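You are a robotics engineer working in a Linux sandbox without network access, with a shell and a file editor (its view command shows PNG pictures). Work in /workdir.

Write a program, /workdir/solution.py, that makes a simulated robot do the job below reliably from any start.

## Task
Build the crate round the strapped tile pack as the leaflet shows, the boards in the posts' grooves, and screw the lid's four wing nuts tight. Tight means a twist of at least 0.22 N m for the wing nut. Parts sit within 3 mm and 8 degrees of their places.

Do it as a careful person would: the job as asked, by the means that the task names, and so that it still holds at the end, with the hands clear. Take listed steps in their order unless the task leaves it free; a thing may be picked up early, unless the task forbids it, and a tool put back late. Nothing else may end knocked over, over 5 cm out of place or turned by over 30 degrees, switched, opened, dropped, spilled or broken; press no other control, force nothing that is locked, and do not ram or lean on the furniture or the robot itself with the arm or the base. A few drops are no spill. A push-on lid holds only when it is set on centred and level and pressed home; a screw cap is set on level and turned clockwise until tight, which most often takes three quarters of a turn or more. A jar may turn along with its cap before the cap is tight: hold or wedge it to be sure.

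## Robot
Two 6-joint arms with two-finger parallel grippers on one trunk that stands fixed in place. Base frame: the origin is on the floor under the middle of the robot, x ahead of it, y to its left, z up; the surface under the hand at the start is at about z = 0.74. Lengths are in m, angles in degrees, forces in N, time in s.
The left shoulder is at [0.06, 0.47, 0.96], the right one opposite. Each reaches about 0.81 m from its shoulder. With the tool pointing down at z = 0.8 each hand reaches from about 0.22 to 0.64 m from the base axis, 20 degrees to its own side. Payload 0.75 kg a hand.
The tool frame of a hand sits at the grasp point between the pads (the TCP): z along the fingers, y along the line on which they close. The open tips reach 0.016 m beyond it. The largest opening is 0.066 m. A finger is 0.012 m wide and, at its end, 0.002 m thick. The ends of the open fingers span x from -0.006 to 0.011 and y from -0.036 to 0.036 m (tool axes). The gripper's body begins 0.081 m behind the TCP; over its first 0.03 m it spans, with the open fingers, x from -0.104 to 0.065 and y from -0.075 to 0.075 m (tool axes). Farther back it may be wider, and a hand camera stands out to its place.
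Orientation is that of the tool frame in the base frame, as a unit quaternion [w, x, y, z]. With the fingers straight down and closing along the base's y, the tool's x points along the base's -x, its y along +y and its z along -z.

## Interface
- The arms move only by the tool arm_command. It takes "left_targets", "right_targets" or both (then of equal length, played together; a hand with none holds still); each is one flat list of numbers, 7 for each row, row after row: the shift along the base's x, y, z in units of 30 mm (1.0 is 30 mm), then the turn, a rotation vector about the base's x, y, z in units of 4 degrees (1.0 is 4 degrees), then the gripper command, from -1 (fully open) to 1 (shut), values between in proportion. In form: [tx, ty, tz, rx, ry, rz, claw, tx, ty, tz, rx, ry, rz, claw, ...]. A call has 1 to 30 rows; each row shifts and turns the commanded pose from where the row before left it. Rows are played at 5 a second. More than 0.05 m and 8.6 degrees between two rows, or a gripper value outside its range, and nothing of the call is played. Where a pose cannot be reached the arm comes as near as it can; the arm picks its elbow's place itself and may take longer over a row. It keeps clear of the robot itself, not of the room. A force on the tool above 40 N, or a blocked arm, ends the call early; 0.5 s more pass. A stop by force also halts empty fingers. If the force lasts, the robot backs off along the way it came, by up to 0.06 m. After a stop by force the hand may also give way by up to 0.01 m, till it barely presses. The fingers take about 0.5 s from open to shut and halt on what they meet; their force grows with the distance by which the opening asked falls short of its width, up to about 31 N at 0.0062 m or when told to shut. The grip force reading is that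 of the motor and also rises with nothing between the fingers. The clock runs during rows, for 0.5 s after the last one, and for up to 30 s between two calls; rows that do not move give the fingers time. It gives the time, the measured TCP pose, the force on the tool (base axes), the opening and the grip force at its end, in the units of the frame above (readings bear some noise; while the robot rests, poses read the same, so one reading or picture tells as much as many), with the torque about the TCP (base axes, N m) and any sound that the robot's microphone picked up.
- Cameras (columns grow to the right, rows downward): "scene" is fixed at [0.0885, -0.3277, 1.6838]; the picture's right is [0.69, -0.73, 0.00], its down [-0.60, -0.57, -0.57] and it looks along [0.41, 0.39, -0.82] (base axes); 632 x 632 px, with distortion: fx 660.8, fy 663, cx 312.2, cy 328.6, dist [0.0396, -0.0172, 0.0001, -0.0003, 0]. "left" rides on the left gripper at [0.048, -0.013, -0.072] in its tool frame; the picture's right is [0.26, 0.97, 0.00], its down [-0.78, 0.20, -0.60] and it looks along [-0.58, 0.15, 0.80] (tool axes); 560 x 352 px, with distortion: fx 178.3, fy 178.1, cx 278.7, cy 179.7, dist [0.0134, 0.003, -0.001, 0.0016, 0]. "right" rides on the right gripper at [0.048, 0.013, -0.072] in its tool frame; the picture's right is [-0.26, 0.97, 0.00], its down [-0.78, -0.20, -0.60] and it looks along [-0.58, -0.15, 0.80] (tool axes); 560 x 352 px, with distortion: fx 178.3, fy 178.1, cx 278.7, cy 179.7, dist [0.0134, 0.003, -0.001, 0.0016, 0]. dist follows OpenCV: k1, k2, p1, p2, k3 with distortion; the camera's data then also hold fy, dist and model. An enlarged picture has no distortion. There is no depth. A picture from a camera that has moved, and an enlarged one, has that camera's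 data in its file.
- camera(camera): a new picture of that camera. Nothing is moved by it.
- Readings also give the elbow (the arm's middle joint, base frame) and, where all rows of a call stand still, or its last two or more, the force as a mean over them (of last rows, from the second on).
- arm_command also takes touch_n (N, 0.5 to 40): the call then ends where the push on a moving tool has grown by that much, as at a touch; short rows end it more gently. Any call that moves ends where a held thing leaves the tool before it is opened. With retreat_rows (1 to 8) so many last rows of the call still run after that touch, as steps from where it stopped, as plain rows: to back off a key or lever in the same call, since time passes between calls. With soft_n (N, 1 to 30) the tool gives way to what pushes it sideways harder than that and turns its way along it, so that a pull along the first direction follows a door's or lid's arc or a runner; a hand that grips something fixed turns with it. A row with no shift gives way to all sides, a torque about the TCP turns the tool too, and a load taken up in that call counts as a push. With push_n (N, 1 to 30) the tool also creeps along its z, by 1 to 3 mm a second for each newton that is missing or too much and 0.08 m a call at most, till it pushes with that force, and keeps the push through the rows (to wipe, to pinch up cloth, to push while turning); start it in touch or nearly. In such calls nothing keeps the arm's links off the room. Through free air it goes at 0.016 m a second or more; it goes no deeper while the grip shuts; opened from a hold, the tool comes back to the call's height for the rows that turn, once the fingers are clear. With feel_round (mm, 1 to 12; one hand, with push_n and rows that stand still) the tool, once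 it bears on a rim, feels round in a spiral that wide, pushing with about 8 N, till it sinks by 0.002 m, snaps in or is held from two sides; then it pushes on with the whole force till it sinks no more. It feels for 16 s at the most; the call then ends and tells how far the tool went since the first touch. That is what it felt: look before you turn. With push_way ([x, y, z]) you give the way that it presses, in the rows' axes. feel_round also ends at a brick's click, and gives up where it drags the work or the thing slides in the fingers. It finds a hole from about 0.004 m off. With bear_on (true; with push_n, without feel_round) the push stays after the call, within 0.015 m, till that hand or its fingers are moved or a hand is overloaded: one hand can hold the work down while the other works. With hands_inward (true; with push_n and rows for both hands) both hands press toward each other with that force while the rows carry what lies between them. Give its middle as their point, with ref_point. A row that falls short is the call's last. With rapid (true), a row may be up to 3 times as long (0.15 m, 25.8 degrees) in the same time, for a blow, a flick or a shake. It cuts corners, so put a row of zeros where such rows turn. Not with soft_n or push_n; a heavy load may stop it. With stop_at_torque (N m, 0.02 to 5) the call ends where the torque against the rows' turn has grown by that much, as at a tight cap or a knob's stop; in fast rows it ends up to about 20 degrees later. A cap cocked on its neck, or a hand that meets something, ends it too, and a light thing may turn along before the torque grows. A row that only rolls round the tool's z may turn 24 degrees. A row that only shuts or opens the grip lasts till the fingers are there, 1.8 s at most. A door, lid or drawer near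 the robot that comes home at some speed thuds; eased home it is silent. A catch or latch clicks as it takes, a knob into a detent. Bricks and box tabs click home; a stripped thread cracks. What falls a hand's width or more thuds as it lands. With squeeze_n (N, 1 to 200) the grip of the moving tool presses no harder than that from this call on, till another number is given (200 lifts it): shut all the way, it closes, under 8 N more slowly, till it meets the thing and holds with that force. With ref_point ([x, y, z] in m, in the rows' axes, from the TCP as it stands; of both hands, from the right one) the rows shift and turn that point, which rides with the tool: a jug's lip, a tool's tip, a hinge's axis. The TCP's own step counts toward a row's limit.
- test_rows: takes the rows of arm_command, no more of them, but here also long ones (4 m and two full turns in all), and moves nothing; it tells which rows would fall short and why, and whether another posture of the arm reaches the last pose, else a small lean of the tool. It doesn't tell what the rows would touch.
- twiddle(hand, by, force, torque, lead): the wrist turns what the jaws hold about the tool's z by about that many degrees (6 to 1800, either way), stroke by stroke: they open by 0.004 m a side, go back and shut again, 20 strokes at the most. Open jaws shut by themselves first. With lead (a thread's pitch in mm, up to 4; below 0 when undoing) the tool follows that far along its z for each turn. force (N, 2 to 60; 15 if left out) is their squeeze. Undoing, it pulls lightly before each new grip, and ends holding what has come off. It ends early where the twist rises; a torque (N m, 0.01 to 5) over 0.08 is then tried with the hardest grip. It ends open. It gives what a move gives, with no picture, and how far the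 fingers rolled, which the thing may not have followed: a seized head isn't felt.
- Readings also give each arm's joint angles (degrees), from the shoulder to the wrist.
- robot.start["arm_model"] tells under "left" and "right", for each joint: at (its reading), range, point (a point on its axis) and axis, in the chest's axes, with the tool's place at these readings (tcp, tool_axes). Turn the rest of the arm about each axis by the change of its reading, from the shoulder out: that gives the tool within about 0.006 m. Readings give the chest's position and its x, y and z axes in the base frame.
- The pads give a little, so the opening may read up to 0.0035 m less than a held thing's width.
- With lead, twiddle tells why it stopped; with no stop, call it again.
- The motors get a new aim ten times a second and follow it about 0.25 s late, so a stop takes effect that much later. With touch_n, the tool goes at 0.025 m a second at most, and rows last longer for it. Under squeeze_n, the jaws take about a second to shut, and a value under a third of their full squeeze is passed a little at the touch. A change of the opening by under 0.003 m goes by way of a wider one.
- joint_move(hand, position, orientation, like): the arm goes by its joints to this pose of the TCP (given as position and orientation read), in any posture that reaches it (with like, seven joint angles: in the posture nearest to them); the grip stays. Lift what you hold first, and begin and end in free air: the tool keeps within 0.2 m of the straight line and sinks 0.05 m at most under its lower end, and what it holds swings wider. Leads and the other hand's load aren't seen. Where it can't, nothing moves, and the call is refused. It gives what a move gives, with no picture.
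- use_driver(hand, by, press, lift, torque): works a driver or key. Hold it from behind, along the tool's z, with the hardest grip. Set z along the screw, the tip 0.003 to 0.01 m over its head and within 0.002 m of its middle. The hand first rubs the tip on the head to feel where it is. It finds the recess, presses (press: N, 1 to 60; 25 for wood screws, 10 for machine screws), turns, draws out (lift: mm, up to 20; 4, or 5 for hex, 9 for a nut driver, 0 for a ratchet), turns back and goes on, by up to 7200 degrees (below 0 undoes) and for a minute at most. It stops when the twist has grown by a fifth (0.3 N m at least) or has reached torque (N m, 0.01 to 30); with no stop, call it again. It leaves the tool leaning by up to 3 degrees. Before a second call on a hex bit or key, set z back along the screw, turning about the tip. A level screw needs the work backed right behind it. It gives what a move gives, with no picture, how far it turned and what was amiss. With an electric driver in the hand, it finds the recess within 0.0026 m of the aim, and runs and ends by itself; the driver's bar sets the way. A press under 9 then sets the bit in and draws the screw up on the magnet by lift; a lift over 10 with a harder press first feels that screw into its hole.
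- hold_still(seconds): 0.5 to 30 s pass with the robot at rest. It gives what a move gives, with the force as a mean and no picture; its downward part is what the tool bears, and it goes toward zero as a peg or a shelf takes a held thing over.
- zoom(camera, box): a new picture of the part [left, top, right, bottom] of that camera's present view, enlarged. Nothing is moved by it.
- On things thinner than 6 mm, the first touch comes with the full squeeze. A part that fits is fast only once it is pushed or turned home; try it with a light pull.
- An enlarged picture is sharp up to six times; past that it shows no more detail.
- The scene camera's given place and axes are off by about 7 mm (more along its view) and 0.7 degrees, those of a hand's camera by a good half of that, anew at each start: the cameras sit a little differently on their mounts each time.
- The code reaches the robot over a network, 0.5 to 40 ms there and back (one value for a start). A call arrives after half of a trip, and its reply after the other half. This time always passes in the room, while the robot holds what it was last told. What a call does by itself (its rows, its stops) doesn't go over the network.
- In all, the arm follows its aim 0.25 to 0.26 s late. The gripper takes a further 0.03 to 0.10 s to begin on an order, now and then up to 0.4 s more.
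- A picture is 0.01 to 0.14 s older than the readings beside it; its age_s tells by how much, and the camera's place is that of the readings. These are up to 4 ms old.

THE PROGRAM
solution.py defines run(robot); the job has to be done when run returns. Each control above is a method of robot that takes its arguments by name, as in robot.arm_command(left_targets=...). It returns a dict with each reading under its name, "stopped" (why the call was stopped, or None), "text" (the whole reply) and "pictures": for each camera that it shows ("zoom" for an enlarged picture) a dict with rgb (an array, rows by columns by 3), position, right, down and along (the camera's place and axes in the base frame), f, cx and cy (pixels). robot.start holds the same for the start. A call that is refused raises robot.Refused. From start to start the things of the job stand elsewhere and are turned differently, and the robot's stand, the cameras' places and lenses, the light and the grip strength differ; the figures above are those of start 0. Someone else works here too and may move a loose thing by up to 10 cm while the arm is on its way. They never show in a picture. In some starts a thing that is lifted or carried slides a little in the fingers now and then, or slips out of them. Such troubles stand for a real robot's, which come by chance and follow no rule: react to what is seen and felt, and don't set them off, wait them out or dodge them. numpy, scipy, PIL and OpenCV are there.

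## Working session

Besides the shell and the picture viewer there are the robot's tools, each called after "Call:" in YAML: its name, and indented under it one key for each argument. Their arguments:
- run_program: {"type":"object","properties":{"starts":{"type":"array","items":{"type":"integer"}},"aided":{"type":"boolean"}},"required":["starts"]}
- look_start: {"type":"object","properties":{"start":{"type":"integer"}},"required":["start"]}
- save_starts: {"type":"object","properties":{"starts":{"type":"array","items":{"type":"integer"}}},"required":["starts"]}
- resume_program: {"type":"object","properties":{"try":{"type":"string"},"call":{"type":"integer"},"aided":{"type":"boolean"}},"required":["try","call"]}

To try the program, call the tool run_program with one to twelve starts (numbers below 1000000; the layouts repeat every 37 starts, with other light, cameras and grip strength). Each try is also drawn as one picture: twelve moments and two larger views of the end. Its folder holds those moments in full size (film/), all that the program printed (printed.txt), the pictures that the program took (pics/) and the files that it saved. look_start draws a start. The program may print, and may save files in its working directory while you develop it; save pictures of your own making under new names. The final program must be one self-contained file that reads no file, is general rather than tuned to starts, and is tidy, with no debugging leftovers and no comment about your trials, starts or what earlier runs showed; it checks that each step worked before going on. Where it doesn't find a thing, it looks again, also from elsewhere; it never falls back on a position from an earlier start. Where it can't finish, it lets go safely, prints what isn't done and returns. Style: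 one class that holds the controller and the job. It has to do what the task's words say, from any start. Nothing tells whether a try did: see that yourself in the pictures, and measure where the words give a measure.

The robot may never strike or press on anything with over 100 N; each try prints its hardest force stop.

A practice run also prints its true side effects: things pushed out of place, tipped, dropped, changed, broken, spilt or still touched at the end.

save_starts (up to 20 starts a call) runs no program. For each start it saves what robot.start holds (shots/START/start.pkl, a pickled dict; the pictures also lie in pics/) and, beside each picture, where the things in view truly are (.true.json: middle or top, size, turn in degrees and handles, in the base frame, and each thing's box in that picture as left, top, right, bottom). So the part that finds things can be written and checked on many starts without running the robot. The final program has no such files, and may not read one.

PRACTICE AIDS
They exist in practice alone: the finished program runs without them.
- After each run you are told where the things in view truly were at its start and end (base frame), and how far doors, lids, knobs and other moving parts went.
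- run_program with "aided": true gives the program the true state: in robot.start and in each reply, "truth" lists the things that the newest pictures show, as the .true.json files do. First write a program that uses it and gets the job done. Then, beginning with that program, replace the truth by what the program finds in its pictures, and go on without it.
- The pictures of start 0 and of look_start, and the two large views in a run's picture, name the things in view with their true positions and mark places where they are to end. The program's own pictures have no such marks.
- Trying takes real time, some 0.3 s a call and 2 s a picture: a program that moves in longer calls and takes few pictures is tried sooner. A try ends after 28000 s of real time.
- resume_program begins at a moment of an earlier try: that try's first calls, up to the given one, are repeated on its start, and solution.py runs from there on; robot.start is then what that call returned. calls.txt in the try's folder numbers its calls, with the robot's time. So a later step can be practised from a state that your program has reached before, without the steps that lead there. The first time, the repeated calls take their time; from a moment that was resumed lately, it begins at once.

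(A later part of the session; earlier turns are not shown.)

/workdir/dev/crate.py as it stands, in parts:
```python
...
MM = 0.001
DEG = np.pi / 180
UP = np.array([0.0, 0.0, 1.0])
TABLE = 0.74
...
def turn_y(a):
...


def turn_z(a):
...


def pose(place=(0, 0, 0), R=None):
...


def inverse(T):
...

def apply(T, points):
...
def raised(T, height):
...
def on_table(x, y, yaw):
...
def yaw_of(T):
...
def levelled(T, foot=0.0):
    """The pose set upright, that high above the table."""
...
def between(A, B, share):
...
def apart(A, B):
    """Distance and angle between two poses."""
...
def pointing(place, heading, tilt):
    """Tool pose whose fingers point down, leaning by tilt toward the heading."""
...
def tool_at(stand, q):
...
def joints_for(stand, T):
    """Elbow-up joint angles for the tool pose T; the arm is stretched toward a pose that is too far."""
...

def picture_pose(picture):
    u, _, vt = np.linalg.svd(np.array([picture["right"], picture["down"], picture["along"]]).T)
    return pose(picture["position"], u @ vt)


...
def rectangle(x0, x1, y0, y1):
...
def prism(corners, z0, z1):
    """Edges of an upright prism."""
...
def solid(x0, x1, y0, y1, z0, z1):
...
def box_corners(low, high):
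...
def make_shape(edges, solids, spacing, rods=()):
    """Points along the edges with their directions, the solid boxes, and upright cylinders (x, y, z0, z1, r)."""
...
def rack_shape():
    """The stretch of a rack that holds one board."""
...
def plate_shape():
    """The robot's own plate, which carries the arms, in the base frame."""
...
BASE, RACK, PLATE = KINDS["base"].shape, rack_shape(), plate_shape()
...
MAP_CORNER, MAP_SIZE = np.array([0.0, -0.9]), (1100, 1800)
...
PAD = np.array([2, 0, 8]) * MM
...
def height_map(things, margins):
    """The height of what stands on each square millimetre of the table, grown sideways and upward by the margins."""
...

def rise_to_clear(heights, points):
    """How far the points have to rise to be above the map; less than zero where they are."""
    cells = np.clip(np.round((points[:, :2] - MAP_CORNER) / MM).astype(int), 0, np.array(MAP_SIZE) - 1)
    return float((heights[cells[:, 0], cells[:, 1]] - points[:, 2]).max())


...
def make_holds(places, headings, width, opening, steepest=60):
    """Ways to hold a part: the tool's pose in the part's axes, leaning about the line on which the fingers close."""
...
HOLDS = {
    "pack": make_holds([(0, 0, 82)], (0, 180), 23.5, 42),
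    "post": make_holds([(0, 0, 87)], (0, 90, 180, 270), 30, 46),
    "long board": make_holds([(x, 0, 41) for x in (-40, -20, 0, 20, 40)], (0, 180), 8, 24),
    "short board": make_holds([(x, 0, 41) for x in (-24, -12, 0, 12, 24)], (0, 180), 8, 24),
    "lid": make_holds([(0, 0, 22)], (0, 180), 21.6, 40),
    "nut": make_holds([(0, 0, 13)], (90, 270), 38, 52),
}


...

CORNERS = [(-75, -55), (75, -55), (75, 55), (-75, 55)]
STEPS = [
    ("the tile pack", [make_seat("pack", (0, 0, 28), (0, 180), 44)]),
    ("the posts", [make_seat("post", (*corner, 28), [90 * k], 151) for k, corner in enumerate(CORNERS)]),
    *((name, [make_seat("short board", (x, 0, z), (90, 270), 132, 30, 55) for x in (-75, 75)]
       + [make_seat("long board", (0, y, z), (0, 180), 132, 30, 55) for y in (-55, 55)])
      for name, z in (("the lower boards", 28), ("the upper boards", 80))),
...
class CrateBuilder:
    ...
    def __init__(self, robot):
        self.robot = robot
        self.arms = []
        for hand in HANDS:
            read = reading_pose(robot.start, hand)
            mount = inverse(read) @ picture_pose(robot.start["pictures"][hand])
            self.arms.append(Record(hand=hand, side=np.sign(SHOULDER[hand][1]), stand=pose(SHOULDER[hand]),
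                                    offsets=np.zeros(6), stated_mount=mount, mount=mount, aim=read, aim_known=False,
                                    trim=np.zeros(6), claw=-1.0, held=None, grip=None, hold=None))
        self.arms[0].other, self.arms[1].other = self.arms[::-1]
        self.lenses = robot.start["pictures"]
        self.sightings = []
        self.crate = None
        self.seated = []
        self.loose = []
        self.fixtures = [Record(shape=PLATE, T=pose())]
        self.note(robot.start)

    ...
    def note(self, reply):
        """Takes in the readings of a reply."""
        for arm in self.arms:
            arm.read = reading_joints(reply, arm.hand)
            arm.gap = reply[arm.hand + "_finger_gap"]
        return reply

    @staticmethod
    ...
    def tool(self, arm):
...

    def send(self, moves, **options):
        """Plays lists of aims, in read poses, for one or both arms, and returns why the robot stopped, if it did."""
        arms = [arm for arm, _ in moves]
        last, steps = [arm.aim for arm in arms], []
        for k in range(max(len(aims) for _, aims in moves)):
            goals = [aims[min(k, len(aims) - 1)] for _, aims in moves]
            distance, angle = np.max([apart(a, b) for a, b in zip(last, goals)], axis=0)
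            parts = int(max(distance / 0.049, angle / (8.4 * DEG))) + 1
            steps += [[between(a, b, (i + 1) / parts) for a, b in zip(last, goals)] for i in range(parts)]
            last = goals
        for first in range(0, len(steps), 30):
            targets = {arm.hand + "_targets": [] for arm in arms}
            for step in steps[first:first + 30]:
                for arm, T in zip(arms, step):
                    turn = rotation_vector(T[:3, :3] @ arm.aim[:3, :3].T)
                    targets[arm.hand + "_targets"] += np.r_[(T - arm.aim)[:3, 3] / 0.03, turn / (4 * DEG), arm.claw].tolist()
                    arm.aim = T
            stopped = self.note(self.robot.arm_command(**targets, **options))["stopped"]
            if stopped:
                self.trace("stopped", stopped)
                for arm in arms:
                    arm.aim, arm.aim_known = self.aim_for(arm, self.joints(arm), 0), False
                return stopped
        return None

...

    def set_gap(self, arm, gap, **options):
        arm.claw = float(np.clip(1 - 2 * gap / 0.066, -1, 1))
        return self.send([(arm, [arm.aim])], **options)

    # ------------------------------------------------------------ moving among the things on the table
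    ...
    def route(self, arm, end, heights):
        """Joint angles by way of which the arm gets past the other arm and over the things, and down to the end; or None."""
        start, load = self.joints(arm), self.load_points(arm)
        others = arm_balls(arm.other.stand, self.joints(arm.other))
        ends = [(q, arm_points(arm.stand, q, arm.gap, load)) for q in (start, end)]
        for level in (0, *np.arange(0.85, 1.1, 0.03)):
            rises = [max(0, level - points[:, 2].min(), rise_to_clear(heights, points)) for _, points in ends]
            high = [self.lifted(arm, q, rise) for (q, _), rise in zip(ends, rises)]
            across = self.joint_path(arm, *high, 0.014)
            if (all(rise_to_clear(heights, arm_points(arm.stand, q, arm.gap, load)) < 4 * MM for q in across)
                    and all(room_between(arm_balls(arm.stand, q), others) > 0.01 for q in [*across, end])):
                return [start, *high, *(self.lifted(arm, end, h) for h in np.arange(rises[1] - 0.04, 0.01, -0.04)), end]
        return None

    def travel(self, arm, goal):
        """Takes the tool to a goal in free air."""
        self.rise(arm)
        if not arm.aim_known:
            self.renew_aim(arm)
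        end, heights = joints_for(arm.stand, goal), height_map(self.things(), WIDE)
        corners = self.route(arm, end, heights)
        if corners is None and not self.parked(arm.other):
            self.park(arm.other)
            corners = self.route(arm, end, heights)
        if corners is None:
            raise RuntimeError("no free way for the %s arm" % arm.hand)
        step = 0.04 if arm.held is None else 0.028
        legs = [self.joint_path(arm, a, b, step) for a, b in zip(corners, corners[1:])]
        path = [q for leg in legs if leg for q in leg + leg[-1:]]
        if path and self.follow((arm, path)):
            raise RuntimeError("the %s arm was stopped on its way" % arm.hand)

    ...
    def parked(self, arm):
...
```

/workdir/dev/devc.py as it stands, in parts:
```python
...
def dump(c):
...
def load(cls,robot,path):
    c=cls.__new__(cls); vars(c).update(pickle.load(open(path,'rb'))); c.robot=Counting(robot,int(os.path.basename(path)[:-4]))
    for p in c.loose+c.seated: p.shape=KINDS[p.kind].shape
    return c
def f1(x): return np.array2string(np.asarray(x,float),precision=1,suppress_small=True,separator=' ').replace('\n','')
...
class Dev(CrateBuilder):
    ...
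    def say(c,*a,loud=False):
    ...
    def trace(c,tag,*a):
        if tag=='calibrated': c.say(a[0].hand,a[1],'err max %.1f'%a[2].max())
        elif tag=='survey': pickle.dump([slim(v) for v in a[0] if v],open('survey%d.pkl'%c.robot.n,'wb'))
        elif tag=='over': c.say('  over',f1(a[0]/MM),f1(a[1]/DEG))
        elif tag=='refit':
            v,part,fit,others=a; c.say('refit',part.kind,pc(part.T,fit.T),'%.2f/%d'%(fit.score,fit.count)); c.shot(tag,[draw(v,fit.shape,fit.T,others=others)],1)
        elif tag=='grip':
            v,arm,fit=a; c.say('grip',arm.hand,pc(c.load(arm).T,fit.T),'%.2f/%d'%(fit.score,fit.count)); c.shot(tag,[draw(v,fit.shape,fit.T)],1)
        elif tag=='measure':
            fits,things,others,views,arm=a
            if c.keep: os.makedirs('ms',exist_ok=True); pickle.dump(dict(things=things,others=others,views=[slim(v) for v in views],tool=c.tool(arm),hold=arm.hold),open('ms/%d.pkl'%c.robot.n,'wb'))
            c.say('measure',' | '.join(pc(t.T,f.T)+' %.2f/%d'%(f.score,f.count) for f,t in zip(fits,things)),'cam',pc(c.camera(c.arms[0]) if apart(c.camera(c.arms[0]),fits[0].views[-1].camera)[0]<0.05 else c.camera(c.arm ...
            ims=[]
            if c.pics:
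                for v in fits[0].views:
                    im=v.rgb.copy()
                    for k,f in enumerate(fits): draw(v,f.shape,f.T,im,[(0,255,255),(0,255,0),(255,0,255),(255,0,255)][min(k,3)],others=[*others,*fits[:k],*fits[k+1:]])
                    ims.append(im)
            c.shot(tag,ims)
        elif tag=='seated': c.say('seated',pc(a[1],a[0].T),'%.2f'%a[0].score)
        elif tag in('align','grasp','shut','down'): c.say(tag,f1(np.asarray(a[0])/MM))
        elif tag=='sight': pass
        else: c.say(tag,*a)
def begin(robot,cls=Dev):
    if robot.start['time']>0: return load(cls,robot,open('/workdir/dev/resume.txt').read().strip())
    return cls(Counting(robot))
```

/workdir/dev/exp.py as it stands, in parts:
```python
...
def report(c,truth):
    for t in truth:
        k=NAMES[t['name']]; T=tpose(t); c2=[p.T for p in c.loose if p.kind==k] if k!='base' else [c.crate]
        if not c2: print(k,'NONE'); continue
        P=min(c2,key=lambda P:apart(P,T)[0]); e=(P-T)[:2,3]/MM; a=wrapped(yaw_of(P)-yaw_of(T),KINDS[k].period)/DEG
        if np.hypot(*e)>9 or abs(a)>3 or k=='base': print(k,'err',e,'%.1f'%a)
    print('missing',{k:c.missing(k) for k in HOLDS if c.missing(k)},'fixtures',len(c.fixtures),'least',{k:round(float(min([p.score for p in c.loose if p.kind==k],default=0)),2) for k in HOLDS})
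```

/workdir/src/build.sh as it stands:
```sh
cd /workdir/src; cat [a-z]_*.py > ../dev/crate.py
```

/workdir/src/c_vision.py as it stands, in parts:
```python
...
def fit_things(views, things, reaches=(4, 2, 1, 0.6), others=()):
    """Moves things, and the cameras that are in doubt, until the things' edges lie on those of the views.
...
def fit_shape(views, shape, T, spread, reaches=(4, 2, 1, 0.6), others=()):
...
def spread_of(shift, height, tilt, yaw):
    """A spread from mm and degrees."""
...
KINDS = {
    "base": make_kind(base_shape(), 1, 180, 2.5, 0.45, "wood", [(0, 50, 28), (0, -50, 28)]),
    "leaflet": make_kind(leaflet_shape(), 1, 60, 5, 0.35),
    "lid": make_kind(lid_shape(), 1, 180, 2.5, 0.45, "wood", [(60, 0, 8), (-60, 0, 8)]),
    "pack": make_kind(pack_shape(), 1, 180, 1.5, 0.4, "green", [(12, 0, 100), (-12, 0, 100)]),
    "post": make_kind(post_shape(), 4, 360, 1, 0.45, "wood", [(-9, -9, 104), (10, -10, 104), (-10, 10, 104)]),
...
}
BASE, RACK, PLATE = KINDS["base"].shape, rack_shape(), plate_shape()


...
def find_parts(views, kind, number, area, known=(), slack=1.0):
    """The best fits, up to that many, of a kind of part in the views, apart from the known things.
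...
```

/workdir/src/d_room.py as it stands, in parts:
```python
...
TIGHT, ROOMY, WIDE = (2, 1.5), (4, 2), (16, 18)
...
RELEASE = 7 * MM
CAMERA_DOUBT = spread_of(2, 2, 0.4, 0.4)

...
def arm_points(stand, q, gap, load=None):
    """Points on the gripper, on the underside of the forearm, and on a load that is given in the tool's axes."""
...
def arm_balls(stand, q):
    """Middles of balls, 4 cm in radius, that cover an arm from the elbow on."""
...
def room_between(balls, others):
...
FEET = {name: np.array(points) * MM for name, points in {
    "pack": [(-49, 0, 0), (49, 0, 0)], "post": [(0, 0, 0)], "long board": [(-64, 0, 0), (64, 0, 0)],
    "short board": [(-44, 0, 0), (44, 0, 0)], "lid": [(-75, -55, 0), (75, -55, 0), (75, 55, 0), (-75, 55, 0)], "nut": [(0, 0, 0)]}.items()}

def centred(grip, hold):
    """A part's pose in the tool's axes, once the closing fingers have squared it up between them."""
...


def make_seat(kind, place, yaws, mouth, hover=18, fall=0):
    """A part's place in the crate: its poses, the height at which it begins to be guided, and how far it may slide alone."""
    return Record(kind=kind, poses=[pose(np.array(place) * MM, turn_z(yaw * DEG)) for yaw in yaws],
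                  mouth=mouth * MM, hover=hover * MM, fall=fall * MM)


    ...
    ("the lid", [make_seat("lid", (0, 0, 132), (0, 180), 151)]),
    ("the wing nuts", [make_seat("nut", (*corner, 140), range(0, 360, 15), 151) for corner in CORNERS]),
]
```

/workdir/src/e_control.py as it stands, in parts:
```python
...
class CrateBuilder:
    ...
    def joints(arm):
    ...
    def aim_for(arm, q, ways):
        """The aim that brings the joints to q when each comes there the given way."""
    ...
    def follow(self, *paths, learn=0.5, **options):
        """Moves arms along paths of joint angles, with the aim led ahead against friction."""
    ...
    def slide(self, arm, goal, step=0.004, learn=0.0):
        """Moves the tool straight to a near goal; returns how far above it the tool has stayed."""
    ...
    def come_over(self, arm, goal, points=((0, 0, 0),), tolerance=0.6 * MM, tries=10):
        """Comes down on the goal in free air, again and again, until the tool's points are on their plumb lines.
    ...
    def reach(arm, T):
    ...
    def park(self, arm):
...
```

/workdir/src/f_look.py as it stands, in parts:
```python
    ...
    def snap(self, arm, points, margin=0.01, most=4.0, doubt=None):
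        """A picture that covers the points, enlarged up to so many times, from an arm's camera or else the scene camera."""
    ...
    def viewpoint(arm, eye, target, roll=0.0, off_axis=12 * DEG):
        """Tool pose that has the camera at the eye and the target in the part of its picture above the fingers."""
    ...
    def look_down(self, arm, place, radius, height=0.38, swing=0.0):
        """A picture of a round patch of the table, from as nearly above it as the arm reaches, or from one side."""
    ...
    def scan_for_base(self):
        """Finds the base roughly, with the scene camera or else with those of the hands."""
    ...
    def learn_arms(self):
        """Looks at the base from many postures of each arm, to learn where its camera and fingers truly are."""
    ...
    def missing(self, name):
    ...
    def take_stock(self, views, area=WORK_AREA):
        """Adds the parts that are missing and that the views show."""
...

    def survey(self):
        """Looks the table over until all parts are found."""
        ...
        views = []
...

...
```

```bash
cd /workdir; cp -r src dev/src_v1
python3 - <<'E'
import re
def sub(f,pairs):
    s=open(f).read()
    for a,b in pairs:
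        assert a in s,(f,a)
        s=s.replace(a,b)
    open(f,'w').write(s)
for f in ('e_control','f_look','g_handle'):
    s=open(f'src/{f}.py').read(); s=s.replace('self.crate','self.base.T'); open(f'src/{f}.py','w').write(s)
sub('src/e_control.py',[
('        self.base.T = None\n','        self.base = Record(kind="base", shape=BASE, T=None)\n        self.front = None\n'),
('''        base = [] if self.base.T is None else [Record(shape=BASE, T=self.base.T)]
        gone = [*left_out, *(arm.held for arm in self.arms)]
        return base + built + self.fixtures + [part for part in self.loose if not any(part is other for other in gone)]
''','''        base = [] if self.base.T is None else [self.base]
        return without(base + built + self.fixtures + self.loose, *left_out, *(arm.held for arm in self.arms))
'''),
('def send(self, moves, **options):','def send(self, moves, turn_limit=8.4 * DEG, **options):'),
('angle / (8.4 * DEG))) + 1','angle / turn_limit)) + 1'),
('''        for level in (0, *np.arange(0.85, 1.1, 0.03)):
''','''        near = apart(tool_at(arm.stand, start), tool_at(arm.stand, end))[0] < 0.06
        for level in [0] * int(near) + list(np.arange(0.86, 1.1, 0.03)):
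'''),
('''    def travel(self, arm, goal):
        """Takes the tool to a goal in free air."""''','''    def travel(self, arm, goal, other_yields=True):
        """Takes the tool to a goal in free air."""'''),
('if corners is None and not self.parked(arm.other):','if corners is None and other_yields:'),
('''    def set_gap(self, arm, gap, **options):
        arm.claw = float(np.clip(1 - 2 * gap / 0.066, -1, 1))
        return self.send([(arm, [arm.aim])], **options)
''','''    def set_gap(self, arm, gap):
        arm.claw = claw_for(gap)
        self.send([(arm, [arm.aim])])

    def roll(self, arm, angle, step=8 * DEG, **options):
        """Turns the tool about its own axis; returns why the robot stopped, if it did."""
        angles = np.linspace(0, angle, int(abs(angle) / step) + 2)[1:]
        return self.send([(arm, [arm.aim @ pose(R=turn_z(a)) for a in angles])], 23 * DEG, **options)
'''),
('''            arm.gap = reply[arm.hand + "_finger_gap"]
''','''            arm.gap = reply[arm.hand + "_finger_gap"]
            arm.twist = -self.tool(arm)[:3, 2] @ reply[arm.hand + "_ft_torque"]
'''),
])
sub('src/a_geometry.py',[('''def picture_pose(''','''def claw_for(gap):
    return float(np.clip(1 - 2 * gap / 0.066, -1, 1))


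def picture_pose(''')])
sub('src/d_room.py',[
('''def rise_to_clear(heights, points):
    """How far the points have to rise to be above the map; less than zero where they are."""
    cells = np.clip(np.round((points[:, :2] - MAP_CORNER) / MM).astype(int), 0, np.array(MAP_SIZE) - 1)
    return float((heights[cells[:, 0], cells[:, 1]] - points[:, 2]).max())
''','''def room_map(things, front):
    """How far each square millimetre of the table is from the things and from the line x = front."""
    free = height_map(things, (1, 0)) < TABLE + MM
    free[:int((front - MAP_CORNER[0]) / MM)] = False
    return cv2.distanceTransform(free.astype(np.uint8), cv2.DIST_L2, 5) * MM


def looked_up(chart, points):
    cells = np.clip(np.round((points[..., :2] - MAP_CORNER) / MM).astype(int), 0, np.array(MAP_SIZE) - 1)
    return chart[cells[..., 0], cells[..., 1]]


def rise_to_clear(heights, points):
    """How far the points have to rise to be above the map; less than zero where they are."""
    return float((looked_up(heights, points) - points[:, 2]).max())


def spread_on_table(places, points):
    """Where points lie that ride on things at the given places (x, y, yaw)."""
    x, y, yaw = np.moveaxis(places, -1, 0)[..., None]
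    c, s = np.cos(yaw), np.sin(yaw)
    return np.stack([x + c * points[:, 0] - s * points[:, 1], y + s * points[:, 0] + c * points[:, 1]], axis=-1)


def footprint(shape, spacing=0.016):
    """Points all over the patch of table that a shape covers."""
    return np.array(list(itertools.product(*(np.linspace(low, high, int((high - low) / spacing) + 2)
                                             for low, high in zip(shape.low[:2], shape.high[:2])))))


def without(things, *left_out):
    return [thing for thing in things if not any(thing is other for other in left_out)]
'''),
('''    "nut": make_holds([(0, 0, 13)], (90, 270), 38, 52),
}
''','''    "nut": make_holds([(0, -1, 13)], [90], 38, 52) + make_holds([(0, 1, 13)], [270], 38, 52),
}
CORNERS = [(-75, -55), (75, -55), (75, 55), (-75, 55)]
ROD_HOLDS = [Record(G=pointing(np.array([*corner, 130]) * MM, heading * DEG, tilt * DEG) @ pose(-PAD), width=7.4 * MM,
                    opening=28 * MM, cost=tilt / 60, corner=corner)
             for corner in CORNERS for heading in range(0, 360, 20) for tilt in range(0, 61, 15)]
'''),
('''CORNERS = [(-75, -55), (75, -55), (75, 55), (-75, 55)]
STEPS''','STEPS'),
])
E
cat > /tmp/x.py <<'E'
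import sys; sys.path.insert(0,'/workdir/dev')
import numpy as np
sys.argv=['x']
from crate import *
h=HOLDS['nut']
for H in h:
    if H.tilt==0: print(inverse(H.G)[:3,3]/MM)
E
sh src/build.sh; python3 /tmp/x.py; cat dev/aid.py | head -50
```

```text
[1.000000e+00 6.123234e-17 2.100000e+01]
[1.0000000e+00 1.8369702e-16 2.1000000e+01]
import pickle,time,numpy as np,cv2
from crate import *
from PIL import Image
np.set_printoptions(precision=2,suppress=True,linewidth=200)
def tpose(t): return pose([*t['centre'][:2],t['foot_top_z'][0]],turn_z(t['yaw']*DEG))
def draw(view,shape,T,img=None,col=(0,255,0),others=(),scale=1):
    im=cv2.resize(view.rgb,None,fx=scale,fy=scale,interpolation=cv2.INTER_CUBIC) if img is None else img
    for u in seen_edges(view,shape,T,others).uv: cv2.circle(im,tuple(np.round((u+.5)*scale-.5).astype(int).tolist()),0 if scale<2 else 1,col,-1)
    return im
def save(name,ims,n):
    h=max(i.shape[0] for i in ims); w=max(i.shape[1] for i in ims)
    o=np.zeros((h*((len(ims)+n-1)//n),w*n,3),np.uint8)
    for k,i in enumerate(ims): o[h*(k//n):h*(k//n)+i.shape[0],w*(k%n):w*(k%n)+i.shape[1]]=i
    Image.fromarray(o).save(name)
def label(im,t):
    cv2.putText(im,t,(4,16),0,0.5,(0,0,0),3); cv2.putText(im,t,(4,16),0,0.5,(255,255,0),1); return im
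def slim(v): return Record(**{k:x for k,x in vars(v).items() if k not in('lab','gx','gy')})
def fat(s):
    v=make_view(dict(rgb=s.rgb,f=s.focal,cx=s.middle[0],cy=s.middle[1]),s.camera); vars(v).update(vars(s)); return v
def rect(view,T,u0,u1,v0,v1,s=4,grid=10,ax=(0,1),at=0):
    """plane of frame T spanned by axes ax, third coordinate = at (mm)"""
    U,V=np.meshgrid(np.arange(u0,u1,1/s),np.arange(v1,v0,-1/s)); P=np.full(U.shape+(3,),float(at)); P[...,ax[0]]=U; P[...,ax[1]]=V
    uv=pixels(view,apply(inverse(view.camera)@T,P*MM)).astype(np.float32)
    im=cv2.remap(view.rgb,uv,None,cv2.INTER_CUBIC)
    if grid:
        for u in range(int(np.ceil(u0/grid))*grid,int(u1),grid):
            for v in range(int(np.ceil(v0/grid))*grid,int(v1),grid):
                cv2.circle(im,(int((u-u0)*s),int((v1-v)*s)),2 if u==0 or v==0 else 1,(0,255,0) if u%50 and v%50 else (0,255,255),-1)
            if u%(2*grid)==0: cv2.putText(im,str(u),(int((u-u0)*s)-8,12),0,0.35,(255,255,0))
        for v in range(int(np.ceil(v0/grid))*grid,int(v1),grid):
            if v%(2*grid)==0: cv2.putText(im,str(v),(0,int((v1-v)*s)+4),0,0.35,(255,255,0))
    return im
SHAPES={k:v.shape for k,v in KINDS.items()}; SHAPES['rack']=RACK
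```

```bash
cd /workdir
cat > src/g_handle.py <<'E'

    # ------------------------------------------------------------ choosing how to hold a part

    def effort(self, arm, hold, T, above, gap, heights, fall=0.0):
        """How awkward it is to have a part in that hold at T and so far above, and how far short of T the hand has to stop."""
        q = self.reach(arm, T @ hold.G)
        top = None if q is None else self.reach(arm, raised(T @ hold.G, above))
        if top is None or np.abs(top - q).max() > 50 * DEG:
            return np.inf, 0.0
        short = max(0.0, rise_to_clear(heights, arm_points(arm.stand, q, gap)))
        stretch = max(0.0, 55 * DEG - min(q[2], top[2])) / (15 * DEG)
        return np.inf if short > fall else hold.cost + short / 0.02 + stretch + (q[3] / (70 * DEG)) ** 2, short

    def take_effort(self, arm, hold, T, heights):
        return self.effort(arm, hold, T, 0.045, hold.opening, heights)[0]

    def ways_to_take(self, part, heights):
        """The arms and holds in which a part can be taken up, the easiest first."""
        return easiest_first(Record(arm=arm, hold=hold, cost=self.take_effort(arm, hold, part.T, heights))
                             for arm, hold in itertools.product(self.arms, HOLDS[part.kind]))

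    def ways_to_seat(self, seats):
        """The arms and holds in which a part can be brought into one of the seats, the easiest first."""
        heights, ways = height_map(self.things(), TIGHT), []
        for seat, arm in itertools.product(seats, self.arms):
            for S, hold in itertools.product(seat.poses, HOLDS[seat.kind]):
                T = self.base.T @ S
                if seat.kind != "nut" or (hold.tilt == 0 and joints_for(arm.stand, T @ hold.G)[5] < -115 * DEG):
                    cost, short = self.effort(arm, hold, T, seat.mouth - S[2, 3] + seat.hover, hold.width + RELEASE, heights, seat.fall)
                    ways.append(Record(arm=arm, hold=hold, seat=seat, S=S, cost=cost, short=short))
        return easiest_first(ways)

    def direct_plan(self, parts, puts):
        """A part and a way to seat it that go well together, or None. Parts that stand near the crate are taken first."""
        heights, plans = height_map(self.things(), ROOMY), []
        for part in parts:
            costs = {(way.arm.hand, id(way.hold)): way.cost for way in self.ways_to_take(part, heights)}
            distance = np.linalg.norm((part.T - self.base.T)[:2, 3])
            plans += [Record(part=part, put=put, cost=put.cost + costs.get((put.arm.hand, id(put.hold)), np.inf) + 10 * min(distance, 0.25))
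                      for put in puts]
        return next(iter(easiest_first(plans)), None)

    def relay_plan(self, part, takes, puts=(), taken=()):
        """One of the ways to take a part, and a free spot of table from which one of the puts can be made; or None."""
        things = [*self.things(part), *taken]
        heights, room = height_map(things, ROOMY), room_map(things, self.front - 0.015)
        places = np.array(list(itertools.product(np.arange(self.front, 0.64, 0.025), np.arange(-0.45, 0.5, 0.025),
                                                 np.arange(0, KINDS[part.kind].period, 30 * DEG))))
        rooms = looked_up(room, spread_on_table(places, footprint(part.shape))).min(1)
        costs = 0.04 / (rooms + 1e-6) + 2 * np.linalg.norm(places[:, :2] - self.base.T[:2, 3], axis=1)
        best = Record(cost=np.inf)
        for k in np.argsort(costs):
            if rooms[k] > 0.012 and costs[k] + min([put.cost for put in puts], default=0) < best.cost:
                T = on_table(*places[k])
                onward = costs[k] + min((put.cost + self.take_effort(put.arm, put.hold, T, heights) for put in puts[:6]), default=0)
                for take in takes[:6]:
                    if onward + take.cost < best.cost:
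                        cost = onward + take.cost + self.take_effort(take.arm, take.hold, T, heights)
                        best = Record(cost=cost, part=part, take=take, T=T) if cost < best.cost else best
        return best if best.cost < np.inf else None

    # ------------------------------------------------------------ taking up and setting down

    def refit(self, arm, part):
        """Corrects the pose of a thing on the table from the hand's picture; forgets a loose part that is no longer there."""
        kind, others = KINDS[part.kind], self.things(part)
        view = self.snap(arm, apply(part.T, part.shape.corners), 0.015, 3)
        fit = fit_shape([view], part.shape, part.T, spread_of(4, 1, 0.5, 4), (5, 2.5, 1.2, 0.6), others)
        self.trace("refit", view, part, fit, others)
        if fit.score < 0.8 * kind.least or fit.count < 0.1 * len(part.shape.points):
            self.lose(part, "the %s is not where it was" % part.kind)
        part.T = levelled(fit.T @ pose(UP * part.shape.high[2]), fit.T[2, 3] - TABLE)

    def lose(self, part, why):
        self.loose = without(self.loose, part)
        self.lost_at = part.T[:2, 3]
        raise RuntimeError(why)

    def hover(self, arm, part, hold, **options):
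        arm.claw = claw_for(hold.opening)
        self.travel(arm, raised(part.T @ hold.G, 0.045), **options)

    def grasp(self, arm, part, hold):
        """Comes down on a part and closes the fingers on it; returns its pose in the tool's axes."""
        depth = part.shape.high[2] - apply(hold.G, PAD)[2] + 0.017
        for _ in range(3):
            self.refit(arm, part)
            miss = apply(inverse(raised(part.T @ hold.G, depth)) @ self.tool(arm), PAD) - PAD
            if np.linalg.norm(miss) < 3 * MM:
                break
            self.come_over(arm, raised(part.T @ hold.G, depth), [PAD], 1.2 * MM)
        self.slide(arm, part.T @ hold.G, 0.006)
        self.trace("grasp", apply(inverse(part.T @ hold.G) @ self.tool(arm), PAD) - PAD)
        grip = inverse(self.tool(arm)) @ part.T
        self.set_gap(arm, 0)
        self.trace("shut", arm.gap)
        if not gripping(arm, hold):
            self.set_gap(arm, hold.opening)
            self.lose(part, "the fingers did not close on the %s" % part.kind)
        return centred(grip, hold)

    def pick(self, arm, part, hold):
        """Takes a loose part up."""
        self.hover(arm, part, hold)
        arm.grip = self.grasp(arm, part, hold)
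        arm.held, arm.hold = part, hold
        self.slide(arm, raised(self.tool(arm), 0.03), 0.006)
        self.rise(arm)
        self.check_grip(arm)

    def load(self, arm):
        """The held part as a thing to be fitted: it may have slid between the pads, but stays square to them."""
        part, T = arm.held, self.tool(arm) @ centred(arm.grip, arm.hold)
        if not gripping(arm, arm.hold):
            arm.held = None
            self.lose(part, "the %s has slipped out of the fingers" % part.kind)
        across = np.abs(arm.hold.G[:3, 1])
        return Record(shape=part.shape, T=T, spread=np.r_[(2 - 1.7 * across) * MM, (0.15 + 2 * across) * DEG])

    def check_grip(self, arm):
        """Makes sure that the hand still has its part, and finds how it sits in the fingers."""
        thing = self.load(arm)
        view = self.snap(arm, apply(thing.T, thing.shape.corners), 0.008, 3)
        fit = fit_things([view], [thing], (4, 2, 1, 0.5))[0]
        self.trace("grip", view, arm, fit)
        if fit.score > 0.3:
            arm.grip = inverse(self.tool(arm)) @ fit.T

    def set_down(self, arm, T):
        """Stands the held part on the table."""
        part = arm.held
        self.travel(arm, raised(T @ inverse(arm.grip), 0.03))
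        self.check_grip(arm)
        self.come_over(arm, raised(T @ inverse(arm.grip), 0.007), apply(arm.grip, FEET[part.kind]), 1.5 * MM)
        self.slide(arm, raised(T @ inverse(arm.grip), -0.002), 0.003)
        part.T = levelled(self.tool(arm) @ arm.grip)
        self.let_go(arm, arm.hold.opening)
        self.slide(arm, raised(self.tool(arm), 0.04), 0.008)
        self.refit(arm, part)

    def let_go(self, arm, gap):
        self.set_gap(arm, gap)
        arm.held = None

    def relay(self, parts, puts=(), taken=()):
        """Stands one of the parts elsewhere on the table."""
        heights = height_map(self.things(), ROOMY)
        options = [(part, self.ways_to_take(part, heights)) for part in parts]
        for part, takes in sorted((option for option in options if option[1]), key=lambda option: option[1][0].cost):
            plan = self.relay_plan(part, takes, puts, taken)
            if plan:
                self.trace("relay", plan)
                self.pick(plan.take.arm, part, plan.take.hold)
                return self.set_down(plan.take.arm, plan.T)
        raise RuntimeError("there is no way to bring the %s into reach" % parts[0].kind)

    # ------------------------------------------------------------ bringing a part into its seat

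    def watch(self, arm, target, goals):
        """Puts an arm's camera where it sees the target from the side, clear of the other arm at its goals."""
        heights = height_map(self.things(), WIDE)
        busy = np.vstack([arm_balls(arm.other.stand, joints_for(arm.other.stand, goal)) for goal in goals])
        for distance, rise, swing in itertools.product((0.27, 0.33, 0.4), (28, 38, 48), (100, 85, 115, 130, 70)):
            way = turn_z(swing * DEG * arm.side)[:, 0] * np.cos(rise * DEG) + UP * np.sin(rise * DEG)
            goal = self.viewpoint(arm, target + distance * way, target, off_axis=20 * DEG)
            q = self.reach(arm, goal)
            if (q is not None and room_between(arm_balls(arm.stand, q), busy) > 0.04
                    and rise_to_clear(heights, arm_points(arm.stand, q, arm.gap)) < -0.01):
                if apart(self.tool(arm), goal)[0] > 0.025:
                    self.travel(arm, goal)
                return
        raise RuntimeError("the %s arm finds no place to watch from" % arm.hand)

    def neighbours(self, kind, S):
        """The seated parts that a seat depends on: the two posts beside a board, and the lid under a nut."""
        if "board" in kind:
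            return [part for part in self.seated if part.kind == "post" and np.hypot(*(part.seat - S)[:2, 3]) < 0.08]
        return [part for part in self.seated if part.kind == "lid" and kind == "nut"]

    def measure(self, arm, part, thing, put):
        """Fits the base and a part, which is about as the thing says, to both hands' pictures.

        Returns the part's fit and the pose of its seat; that of a board is taken from the grooves of the posts.
        """
        S, near = put.S, self.neighbours(part.kind, put.S)
        opening = apply(self.base.T @ raised(S, put.seat.mouth - S[2, 3]), part.shape.corners * [1, 1, 0])
        whole, own = apply(self.base.T, BASE.corners), np.vstack([apply(thing.T, part.shape.corners), opening])
        views = [self.snap(arm, own, 0.012, 3), self.snap(arm, whole, 0.0, 3),
                 self.snap(arm.other, whole, 0.01, 6, CAMERA_DOUBT), self.snap(arm.other, own, 0.012, 6, CAMERA_DOUBT)]
        things = [Record(shape=BASE, T=self.base.T, spread=spread_of(3, 1, 0.3, 2)), thing]
        things += [Record(shape=other.shape, T=self.base.T @ other.seat, spread=spread_of(2, 1, 0.5, 2)) for other in near]
        others = [Record(shape=other.shape, T=self.base.T @ other.seat) for other in without(self.seated, part, *near)]
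        others += self.fixtures + without(self.loose, part)
        base, fit, *sides = fit_things(views, things, (4, 2, 1, 0.6, 0.4), others)
        self.trace("measure", [base, fit, *sides], things, others, views, arm)
        if base.score < 0.35:
            raise RuntimeError("the crate is not where it was")
        self.base.T, goal = base.T, base.T @ S
        if len(sides) == 2:
            along = goal[:3, 0]
            first, second = sorted(sides, key=lambda side: side.T[:3, 3] @ along)
            ends = [apply(inverse(goal) @ side.T, np.r_[0.011 * np.round(side.T[:3, :2].T @ along * way), 0.104])
                    for side, way in ((first, 1), (second, -1))]
            x, y, _ = ends[1] - ends[0]
            goal = goal @ pose(np.mean(ends, axis=0) * [1, 1, 0], turn_z(np.arctan2(y, x)))
        return fit, goal

    def enter(self, put):
        """Brings the held part over its seat and lets it down until it is guided; returns the pose of the seat."""
        arm, part, S = put.arm, put.arm.held, put.S
        entry = put.seat.mouth - S[2, 3]
        goals = [raised(self.base.T @ S @ inverse(arm.grip), height) for height in (entry + put.seat.hover, put.short)]
        rolled = [goals[1] @ pose(R=turn_z(k * np.pi / 4)) for k in range(8) if part.kind == "nut"]
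        self.watch(arm.other, apply(self.base.T, [*S[:2, 3], put.seat.mouth]), goals + rolled)
        self.travel(arm, goals[0], other_yields=False)
        self.check_grip(arm)
        feet, pressed = FEET[part.kind], False
        for _ in range(16):
            fit, goal = self.measure(arm, part, self.load(arm), put)
            arm.grip = inverse(self.tool(arm)) @ fit.T
            errors = apply(inverse(raised(goal, entry)) @ fit.T, feet) - feet
            self.trace("align", errors)
            if errors[:, 2].max() < -put.seat.bite:
                return goal
            if not pressed and errors[:, 2].max() < 7 * MM and np.hypot(*errors.T[:2]).max() < 0.8 * MM:
                self.slide(arm, raised(goal, entry - 0.006) @ inverse(arm.grip), 0.003)
                pressed = True
            else:
                self.come_over(arm, raised(goal, entry + 0.004) @ inverse(arm.grip), apply(arm.grip, feet), 0.45 * MM)
                pressed = False
        raise RuntimeError("the %s does not go in" % part.kind)

    def let_down(self, put, goal):
        """Lowers the held part, which is guided already, into its seat, lets go and checks that it sits there."""
        arm, part, S = put.arm, put.arm.held, put.S
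        end = raised(goal, put.short - 1.5 * MM) @ inverse(arm.grip)
        height = (self.tool(arm) - end)[2, 3]
        for stop in np.linspace(height, 0, int(height / 0.04) + 2)[1:]:
            self.slide(arm, raised(end, stop), 0.006, 0.5 * (stop > 0))
            self.trace("down", (self.tool(arm) - raised(end, stop))[:3, 3])
        self.let_go(arm, arm.hold.width + RELEASE)
        self.slide(arm, raised(self.tool(arm), put.seat.mouth - S[2, 3] if "board" in part.kind else 0.04), 0.008)
        self.count_seated(part, put)
        fit, goal = self.measure(arm, part, Record(shape=part.shape, T=goal, spread=spread_of(1, 2, 1, 1)), put)
        self.trace("seated", fit, goal)

    def count_seated(self, part, put):
        part.seat, part.place = put.S, put.seat
        self.loose = without(self.loose, part)
        self.seated.append(part)
E
cat > src/h_job.py <<'E'

    # ------------------------------------------------------------ the wing nuts

    def hold_over_rod(self, arm, put, gap, learn):
        """Opens or closes the jaws, and keeps the tool upright over the rod with its fingertips clear of the lid."""
        place = apply(self.base.T, put.S[:3, 3] + 0.025 * UP)
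        q = joints_for(arm.stand, pose(place, turn_z(yaw_of(self.tool(arm))) @ turn_y(np.pi)))
        arm.trim[:5] += learn * np.clip(q - self.joints(arm), -DEG, DEG)[:5]
        arm.claw = claw_for(gap)
        self.send([(arm, [self.aim_for(arm, q, 0)])])

    def tighten(self, put):
        """Runs the nut down, with the half-open jaws as a spanner on its wings, until the twist is well over what is asked."""
        arm, idle = put.arm, []
        for stroke in range(24):
            self.hold_over_rod(arm, put, 0.052, 0)
            self.roll(arm, STROKE[0] - arm.read[5], 22 * DEG if arm.aim_known else 8 * DEG)
            self.hold_over_rod(arm, put, 0.026, 0.5)
            stopped = self.roll(arm, STROKE[1] - arm.read[5], 16 * DEG if arm.aim_known else 8 * DEG, stop_at_torque=0.2)
            self.trace("stroke", arm, put, stopped)
            free = np.median(idle) if idle else 0.1
            if not stopped and arm.twist < free + 0.2:
                idle.append(arm.twist)
                continue
            self.hold_over_rod(arm, put, 0.026, 0)
            for _ in range(12):
                if arm.twist > free + TWIST:
                    return self.trace("tight", arm.twist, free)
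                if arm.read[5] < 160 * DEG:
                    self.roll(arm, 4 * DEG, 2.1 * DEG)
                    self.trace("stroke", arm, put, None)
        raise RuntimeError("the nut does not get tight")

    def screw_on(self, put):
        """Starts the held nut, which is pressed on its rod, tightens it and checks that it is down on the lid."""
        arm, part = put.arm, put.arm.held
        self.roll(arm, STROKE[1] - arm.read[5], 12 * DEG)
        arm.held = None
        self.count_seated(part, put)
        self.tighten(put)
        part.seat = pose(put.S[:3, 3], turn_z(yaw_of(inverse(self.base.T) @ self.tool(arm)) + 55 * DEG))
        self.roll(arm, -20 * DEG)
        self.hold_over_rod(arm, put, 0.052, 0)
        self.slide(arm, raised(self.tool(arm), 0.035), 0.008)
        fit, goal = self.measure(arm, part, Record(shape=part.shape, T=self.base.T @ part.seat, spread=spread_of(2, 2, 0.5, 12)), put)
        self.trace("seated", fit, goal)

    # ------------------------------------------------------------ sliding the base into reach

    def ways_to_station(self):
        """Paths (x, y, yaw) along the table that end with all rods of the base in reach from straight above, the best first."""
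        start = np.array([*self.base.T[:2, 3], yaw_of(self.base.T)])
        ends = np.array([start, *itertools.product(np.arange(0.28, 0.5, 0.01), np.arange(-0.2, 0.26, 0.015),
                                                   start[2] + np.arange(-40, 41, 10) * DEG)])
        shoulders = np.array([arm.stand[:2, 3] for arm in self.arms])
        rods = np.linalg.norm(spread_on_table(ends, BASE.rods)[:, :, None] - shoulders, axis=3).min(2).max(1)
        middle = np.linalg.norm(ends[:, None, :2] - shoulders, axis=2).max(1)
        costs = np.maximum(rods - 0.5, 0) ** 2 * 400 + np.maximum(middle - 0.56, 0) * 15 + np.abs(ends[:, 2] - start[2]) * 0.5
        costs[1:] += 1.5
        small = [part for part in self.loose if part.kind in ("post", "nut")]
        room = room_map(without(self.things(self.base), *small), 0)
        rim = np.array([point for point in footprint(BASE) if (np.abs(point) > BASE.high[:2] - MM).any()])
        ways = []
        for k, bend in itertools.product(np.flatnonzero(rods < 0.562), (1, 2.5, 0.5)):
            path = start + (ends[k] - start) * np.linspace(0, 1, 15)[:, None] ** [1, bend, bend]
            points = spread_on_table(path, rim)
            rooms = looked_up(room, points).min(1)
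            if k == 0 or (rooms.min() > min(0.008, rooms[0] - MM) and points[-1, :, 0].min() > self.front - 0.03):
                hits = [part for part in small if k and np.linalg.norm(points - part.T[:2, 3], axis=2).min() < 0.036]
                cost = costs[k] + 0.02 / (rooms[1:].min() + MM) * (k > 0) + 0.04 / (rooms[-1] + 0.01) + 0.5 * len(hits)
                ways.append(Record(cost=cost, path=[on_table(*place) for place in path[:15 if k else 1]], hits=hits))
        return easiest_first(ways)

    def pinches_for(self, path):
        """For each arm a hold on a rod of the base, in which both can follow the path; or None."""
        heights, samples, ways = height_map(self.things(), ROOMY), path[::len(path) // 2], []
        for arm in self.arms:
            own = easiest_first(Record(arm=arm, hold=hold, cost=self.take_effort(arm, hold, path[0], heights)) for hold in ROD_HOLDS)
            own = [way for way in own if all(self.reach(arm, raised(T @ way.hold.G, h)) is not None for T in path[::2] for h in (0, 0.04))]
            for way in own:
                way.balls = [arm_balls(arm.stand, joints_for(arm.stand, T @ way.hold.G)) for T in samples]
            ways.append(own)
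        pairs = sorted(itertools.product(*ways), key=lambda pair: pair[0].cost + pair[1].cost)
        return next((pair for pair in pairs if pair[0].hold.corner != pair[1].hold.corner
                     and min(map(room_between, pair[0].balls, pair[1].balls)) > 0.02), None)

    def slide_base(self, path, pinches):
        """Takes the base by two of its rods and slides it along the path."""
        for k, way in enumerate(pinches):
            self.hover(way.arm, self.base, way.hold, other_yields=k == 0)
        for way in pinches:
            self.grasp(way.arm, self.base, way.hold)
        poses = [between(a, b, share) for a, b in zip(path, path[1:]) for share in (0.5, 1)]
        self.follow(*((way.arm, [joints_for(way.arm.stand, T @ way.hold.G) for T in poses]) for way in pinches), learn=0)
        self.base.T = path[-1]
        for way in pinches:
            self.set_gap(way.arm, way.hold.opening)
        for way in pinches:
            self.slide(way.arm, raised(self.tool(way.arm), 0.04), 0.008)
        self.refit(pinches[0].arm, self.base)

    def bring_base(self):
        """Slides the base to where the hands can work on all of it, and stands small parts out of its way first."""
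        for way in self.ways_to_station()[:40]:
            pinches = len(way.path) > 1 and self.pinches_for(way.path)
            if pinches is not None:
                break
        else:
            raise RuntimeError("there is no way to bring the base into reach")
        self.trace("station", way, pinches)
        crate = Record(shape=CRATE, T=way.path[-1])
        taken = [crate, *(Record(shape=BASE, T=T) for T in way.path)]
        heights = height_map([*self.things(self.base), crate], ROOMY)
        nuts = [part for part in without(self.loose, *way.hits) if part.kind == "nut" and not self.ways_to_take(part, heights)]
        parts = way.hits + nuts
        while parts:
            parts = without(parts, self.relay(parts, taken=taken))
        if pinches:
            self.slide_base(way.path, pinches)

    # ------------------------------------------------------------ the job

    def free_seats(self, seats):
        return without(seats, *(part.place for part in self.seated))

    def fill_seat(self, seats):
        """Puts one part into one of the seats, by way of the table where no single hold will do."""
        seats = [seat for seat in seats if seat.kind == seats[0].kind]
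        parts = [part for part in self.loose if part.kind == seats[0].kind]
        puts = self.ways_to_seat(seats)
        if not puts or not parts:
            raise RuntimeError("no %s can be brought to its place" % seats[0].kind)
        plan = self.direct_plan(parts, puts) or self.direct_plan([self.relay(parts, puts)], puts)
        if not plan:
            raise RuntimeError("the %s is out of reach" % seats[0].kind)
        self.trace("plan", plan)
        self.pick(plan.put.arm, plan.part, plan.put.hold)
        goal = self.enter(plan.put)
        if plan.part.kind == "nut":
            self.screw_on(plan.put)
        else:
            self.let_down(plan.put, goal)

    def prepare(self):
        self.scan_for_base()
        self.learn_arms()

    def recover(self):
        """After a step that went wrong: empties the hands and finds out anew where things are."""
        for arm in self.arms:
            if arm.held:
                self.rise(arm)
                plan = self.relay_plan(arm.held, [Record(arm=arm, hold=arm.hold, cost=0)])
                self.set_down(arm, plan.T)
        self.search()

    def persist(self, step, *arguments):
        """Takes a step, and takes it anew a few times where it goes wrong."""
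        for attempt in range(4):
            try:
                if attempt and self.sightings:
                    self.recover()
                return step(*arguments)
            except (RuntimeError, self.robot.Refused) as error:
                self.trace("trouble", error)
                trouble = error
        raise RuntimeError(trouble)

    def build(self):
        self.persist(self.prepare)
        self.persist(self.survey)
        self.persist(self.bring_base)
        for name, seats in STEPS:
            while self.free_seats(seats):
                self.persist(lambda: self.fill_seat(self.free_seats(seats)))
        for arm in self.arms:
            self.park(arm)
E
python3 - <<'E'
def sub(f,pairs):
    s=open(f).read()
    for a,b in pairs:
        assert a in s,(f,a)
        s=s.replace(a,b)
    open(f,'w').write(s)
sub('src/g_handle.py',[('''                return self.set_down(plan.take.arm, plan.T)
''','''                self.set_down(plan.take.arm, plan.T)
                return part
''')])
sub('src/d_room.py',[
('''def centred(''','''def easiest_first(ways):
    return sorted((way for way in ways if way.cost < np.inf), key=lambda way: way.cost)


def gripping(arm, hold):
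    return abs(arm.gap - hold.width + MM) < 3.5 * MM


def centred('''),
('def make_seat(kind, place, yaws, mouth, hover=18, fall=0):','def make_seat(kind, place, yaws, mouth, hover=18, fall=0, bite=2.5):'),
('fall=fall * MM)','fall=fall * MM, bite=bite * MM)'),
('range(0, 360, 15), 151)','range(0, 360, 15), 151, bite=1.6)'),
('CAMERA_DOUBT = ','STROKE = np.array([-75, 145]) * DEG\nTWIST = 0.35\nCAMERA_DOUBT = '),
])
sub('src/c_vision.py',[('''BASE, RACK, PLATE = KINDS["base"].shape, rack_shape(), plate_shape()''',
'''BASE, RACK, PLATE = KINDS["base"].shape, rack_shape(), plate_shape()
CRATE = make_shape(prism(rectangle(-100, 100, -80, 80), 0, 170), [solid(-100, 100, -80, 80, 0, 170)], 10)''')])
s=open('src/f_look.py').read()
s=s[:s.index('    def survey(self):')]+'''    def all_found(self):
        return not any(map(self.missing, HOLDS))

    def survey(self):
        """Looks the table over, again from other sides while parts are missing."""
        if len(self.fixtures) == 1:
            view = self.snap(None, box_corners((0.55, -0.35, TABLE), (1.0, 0.45, 1.0)))
            leaflets = find_parts([view], KINDS["leaflet"], 1, np.array([[0.45, -0.4], [1.0, 0.45]]), slack=3)
            self.fixtures += [Record(shape=fit.shape, T=levelled(fit.T)) for fit in leaflets]
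        places = ((0.3, 0.06), (0.5, 0.06), (0.68, 0.18), (0.58, 0.28), (0.41, 0.25), (0.3, 0.44), (0.5, 0.5), (0.7, 0.46))
        for (height, swing, shift), arm in itertools.product(((0.38, 0, 0), (0.32, 0.1, 0.06), (0.32, -0.1, -0.04)), self.arms):
            if not self.all_found():
                views = [self.look_down(arm, (x, (y + shift) * arm.side), 0.15, height, swing) for x, y in places]
                self.park(arm)
                self.trace("survey", views)
                self.take_stock([view for view in views if view])
        if not self.all_found():
            raise RuntimeError("not all parts are to be seen: " + ", ".join(filter(self.missing, HOLDS)))
        self.front = self.front or min(apply(thing.T, thing.shape.corners)[:, 0].min() for thing in [self.base, *self.loose])

    def search(self):
        """Looks for a lost part round the place where it was last seen, then all over the table."""
        if self.lost_at is not None and not self.all_found():
            arm = self.arms[int(self.lost_at[1] < 0)]
            views = [self.look_down(arm, self.lost_at, 0.17, 0.36, swing) for swing in (0.05, -0.05)]
            self.take_stock([view for view in views if view])
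        self.survey()

    def trace(self, *what):
        pass
'''
open('src/f_look.py','w').write(s)
sub('src/e_control.py',[('        self.front = None\n','        self.front = None\n        self.lost_at = None\n')])
sub('dev/devc.py',[("        elif tag=='sight': pass\n","""        elif tag=='sight': pass
        elif tag=='plan':
            p=a[0]; dump(c); c.say('PLAN',p.part.kind,p.put.arm.hand,'tilt',p.put.hold.tilt,f1(p.put.S[:3,3]/MM),'from',f1(p.part.T[:2,3]/MM),'short %.0f cost %.1f'%(p.put.short/MM,p.cost))
        elif tag=='relay':
            p=a[0]; dump(c); c.say('RELAY',p.part.kind,p.take.arm.hand,'tilt',p.take.hold.tilt,f1(p.part.T[:2,3]/MM),f1(p.T[:2,3]/MM),'cost %.1f'%p.cost)
        elif tag=='station':
            w,pins=a; dump(c); c.say('STATION',*[f1([*T[:2,3]/MM,yaw_of(T)/DEG]) for T in (w.path[0],w.path[-1])],'cost %.1f'%w.cost,[p.kind for p in w.hits],[(p.hold.corner,'%.1f'%p.cost) for p in pins or []],'front %.3f'%c.front)
        elif tag=='stroke':
            arm,put,st=a; c.say('stroke',f1((c.tool(arm)[:3,3]-apply(c.base.T,put.S[:3,3]))/MM),'q5 %.0f twist %.2f gap %.1f'%(arm.read[5]/DEG,arm.twist,arm.gap/MM),st or '')
        elif tag=='trouble':
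            import traceback; c.say('TROUBLE',a[0],[f.name for f in traceback.extract_tb(a[0].__traceback__)][1:],loud=True)
"""),
("    for p in c.loose+c.seated:","    c.base.shape=BASE\n    for p in c.seated: p.place=min((s for _,ss in STEPS for s in ss if s.kind==p.kind),key=lambda s:np.linalg.norm((s.poses[0]-p.seat)[:3,3]))\n    for p in c.loose+c.seated:"),
])
sub('dev/exp.py',[("[c.crate]","[c.base.T]")])
E
sh src/build.sh
cat > solution.py <<'E'
import sys; sys.path.insert(0,'/workdir/dev')
from devc import *
def run(robot):
    c=begin(robot)
    try:
        c.persist(c.prepare); c.persist(c.survey)
    finally:
        dump(c); c.say({k:c.missing(k) for k in HOLDS if c.missing(k)},len(c.fixtures),'front',c.front,{k:round(float(min([p.score for p in c.loose if p.kind==k],default=0)),2) for k in HOLDS},loud=True)
E
free -m
```

```text
               total        used        free      shared  buff/cache   available
Mem:            3984         294        3747          13         135        3690
Swap:              0           0           0
```

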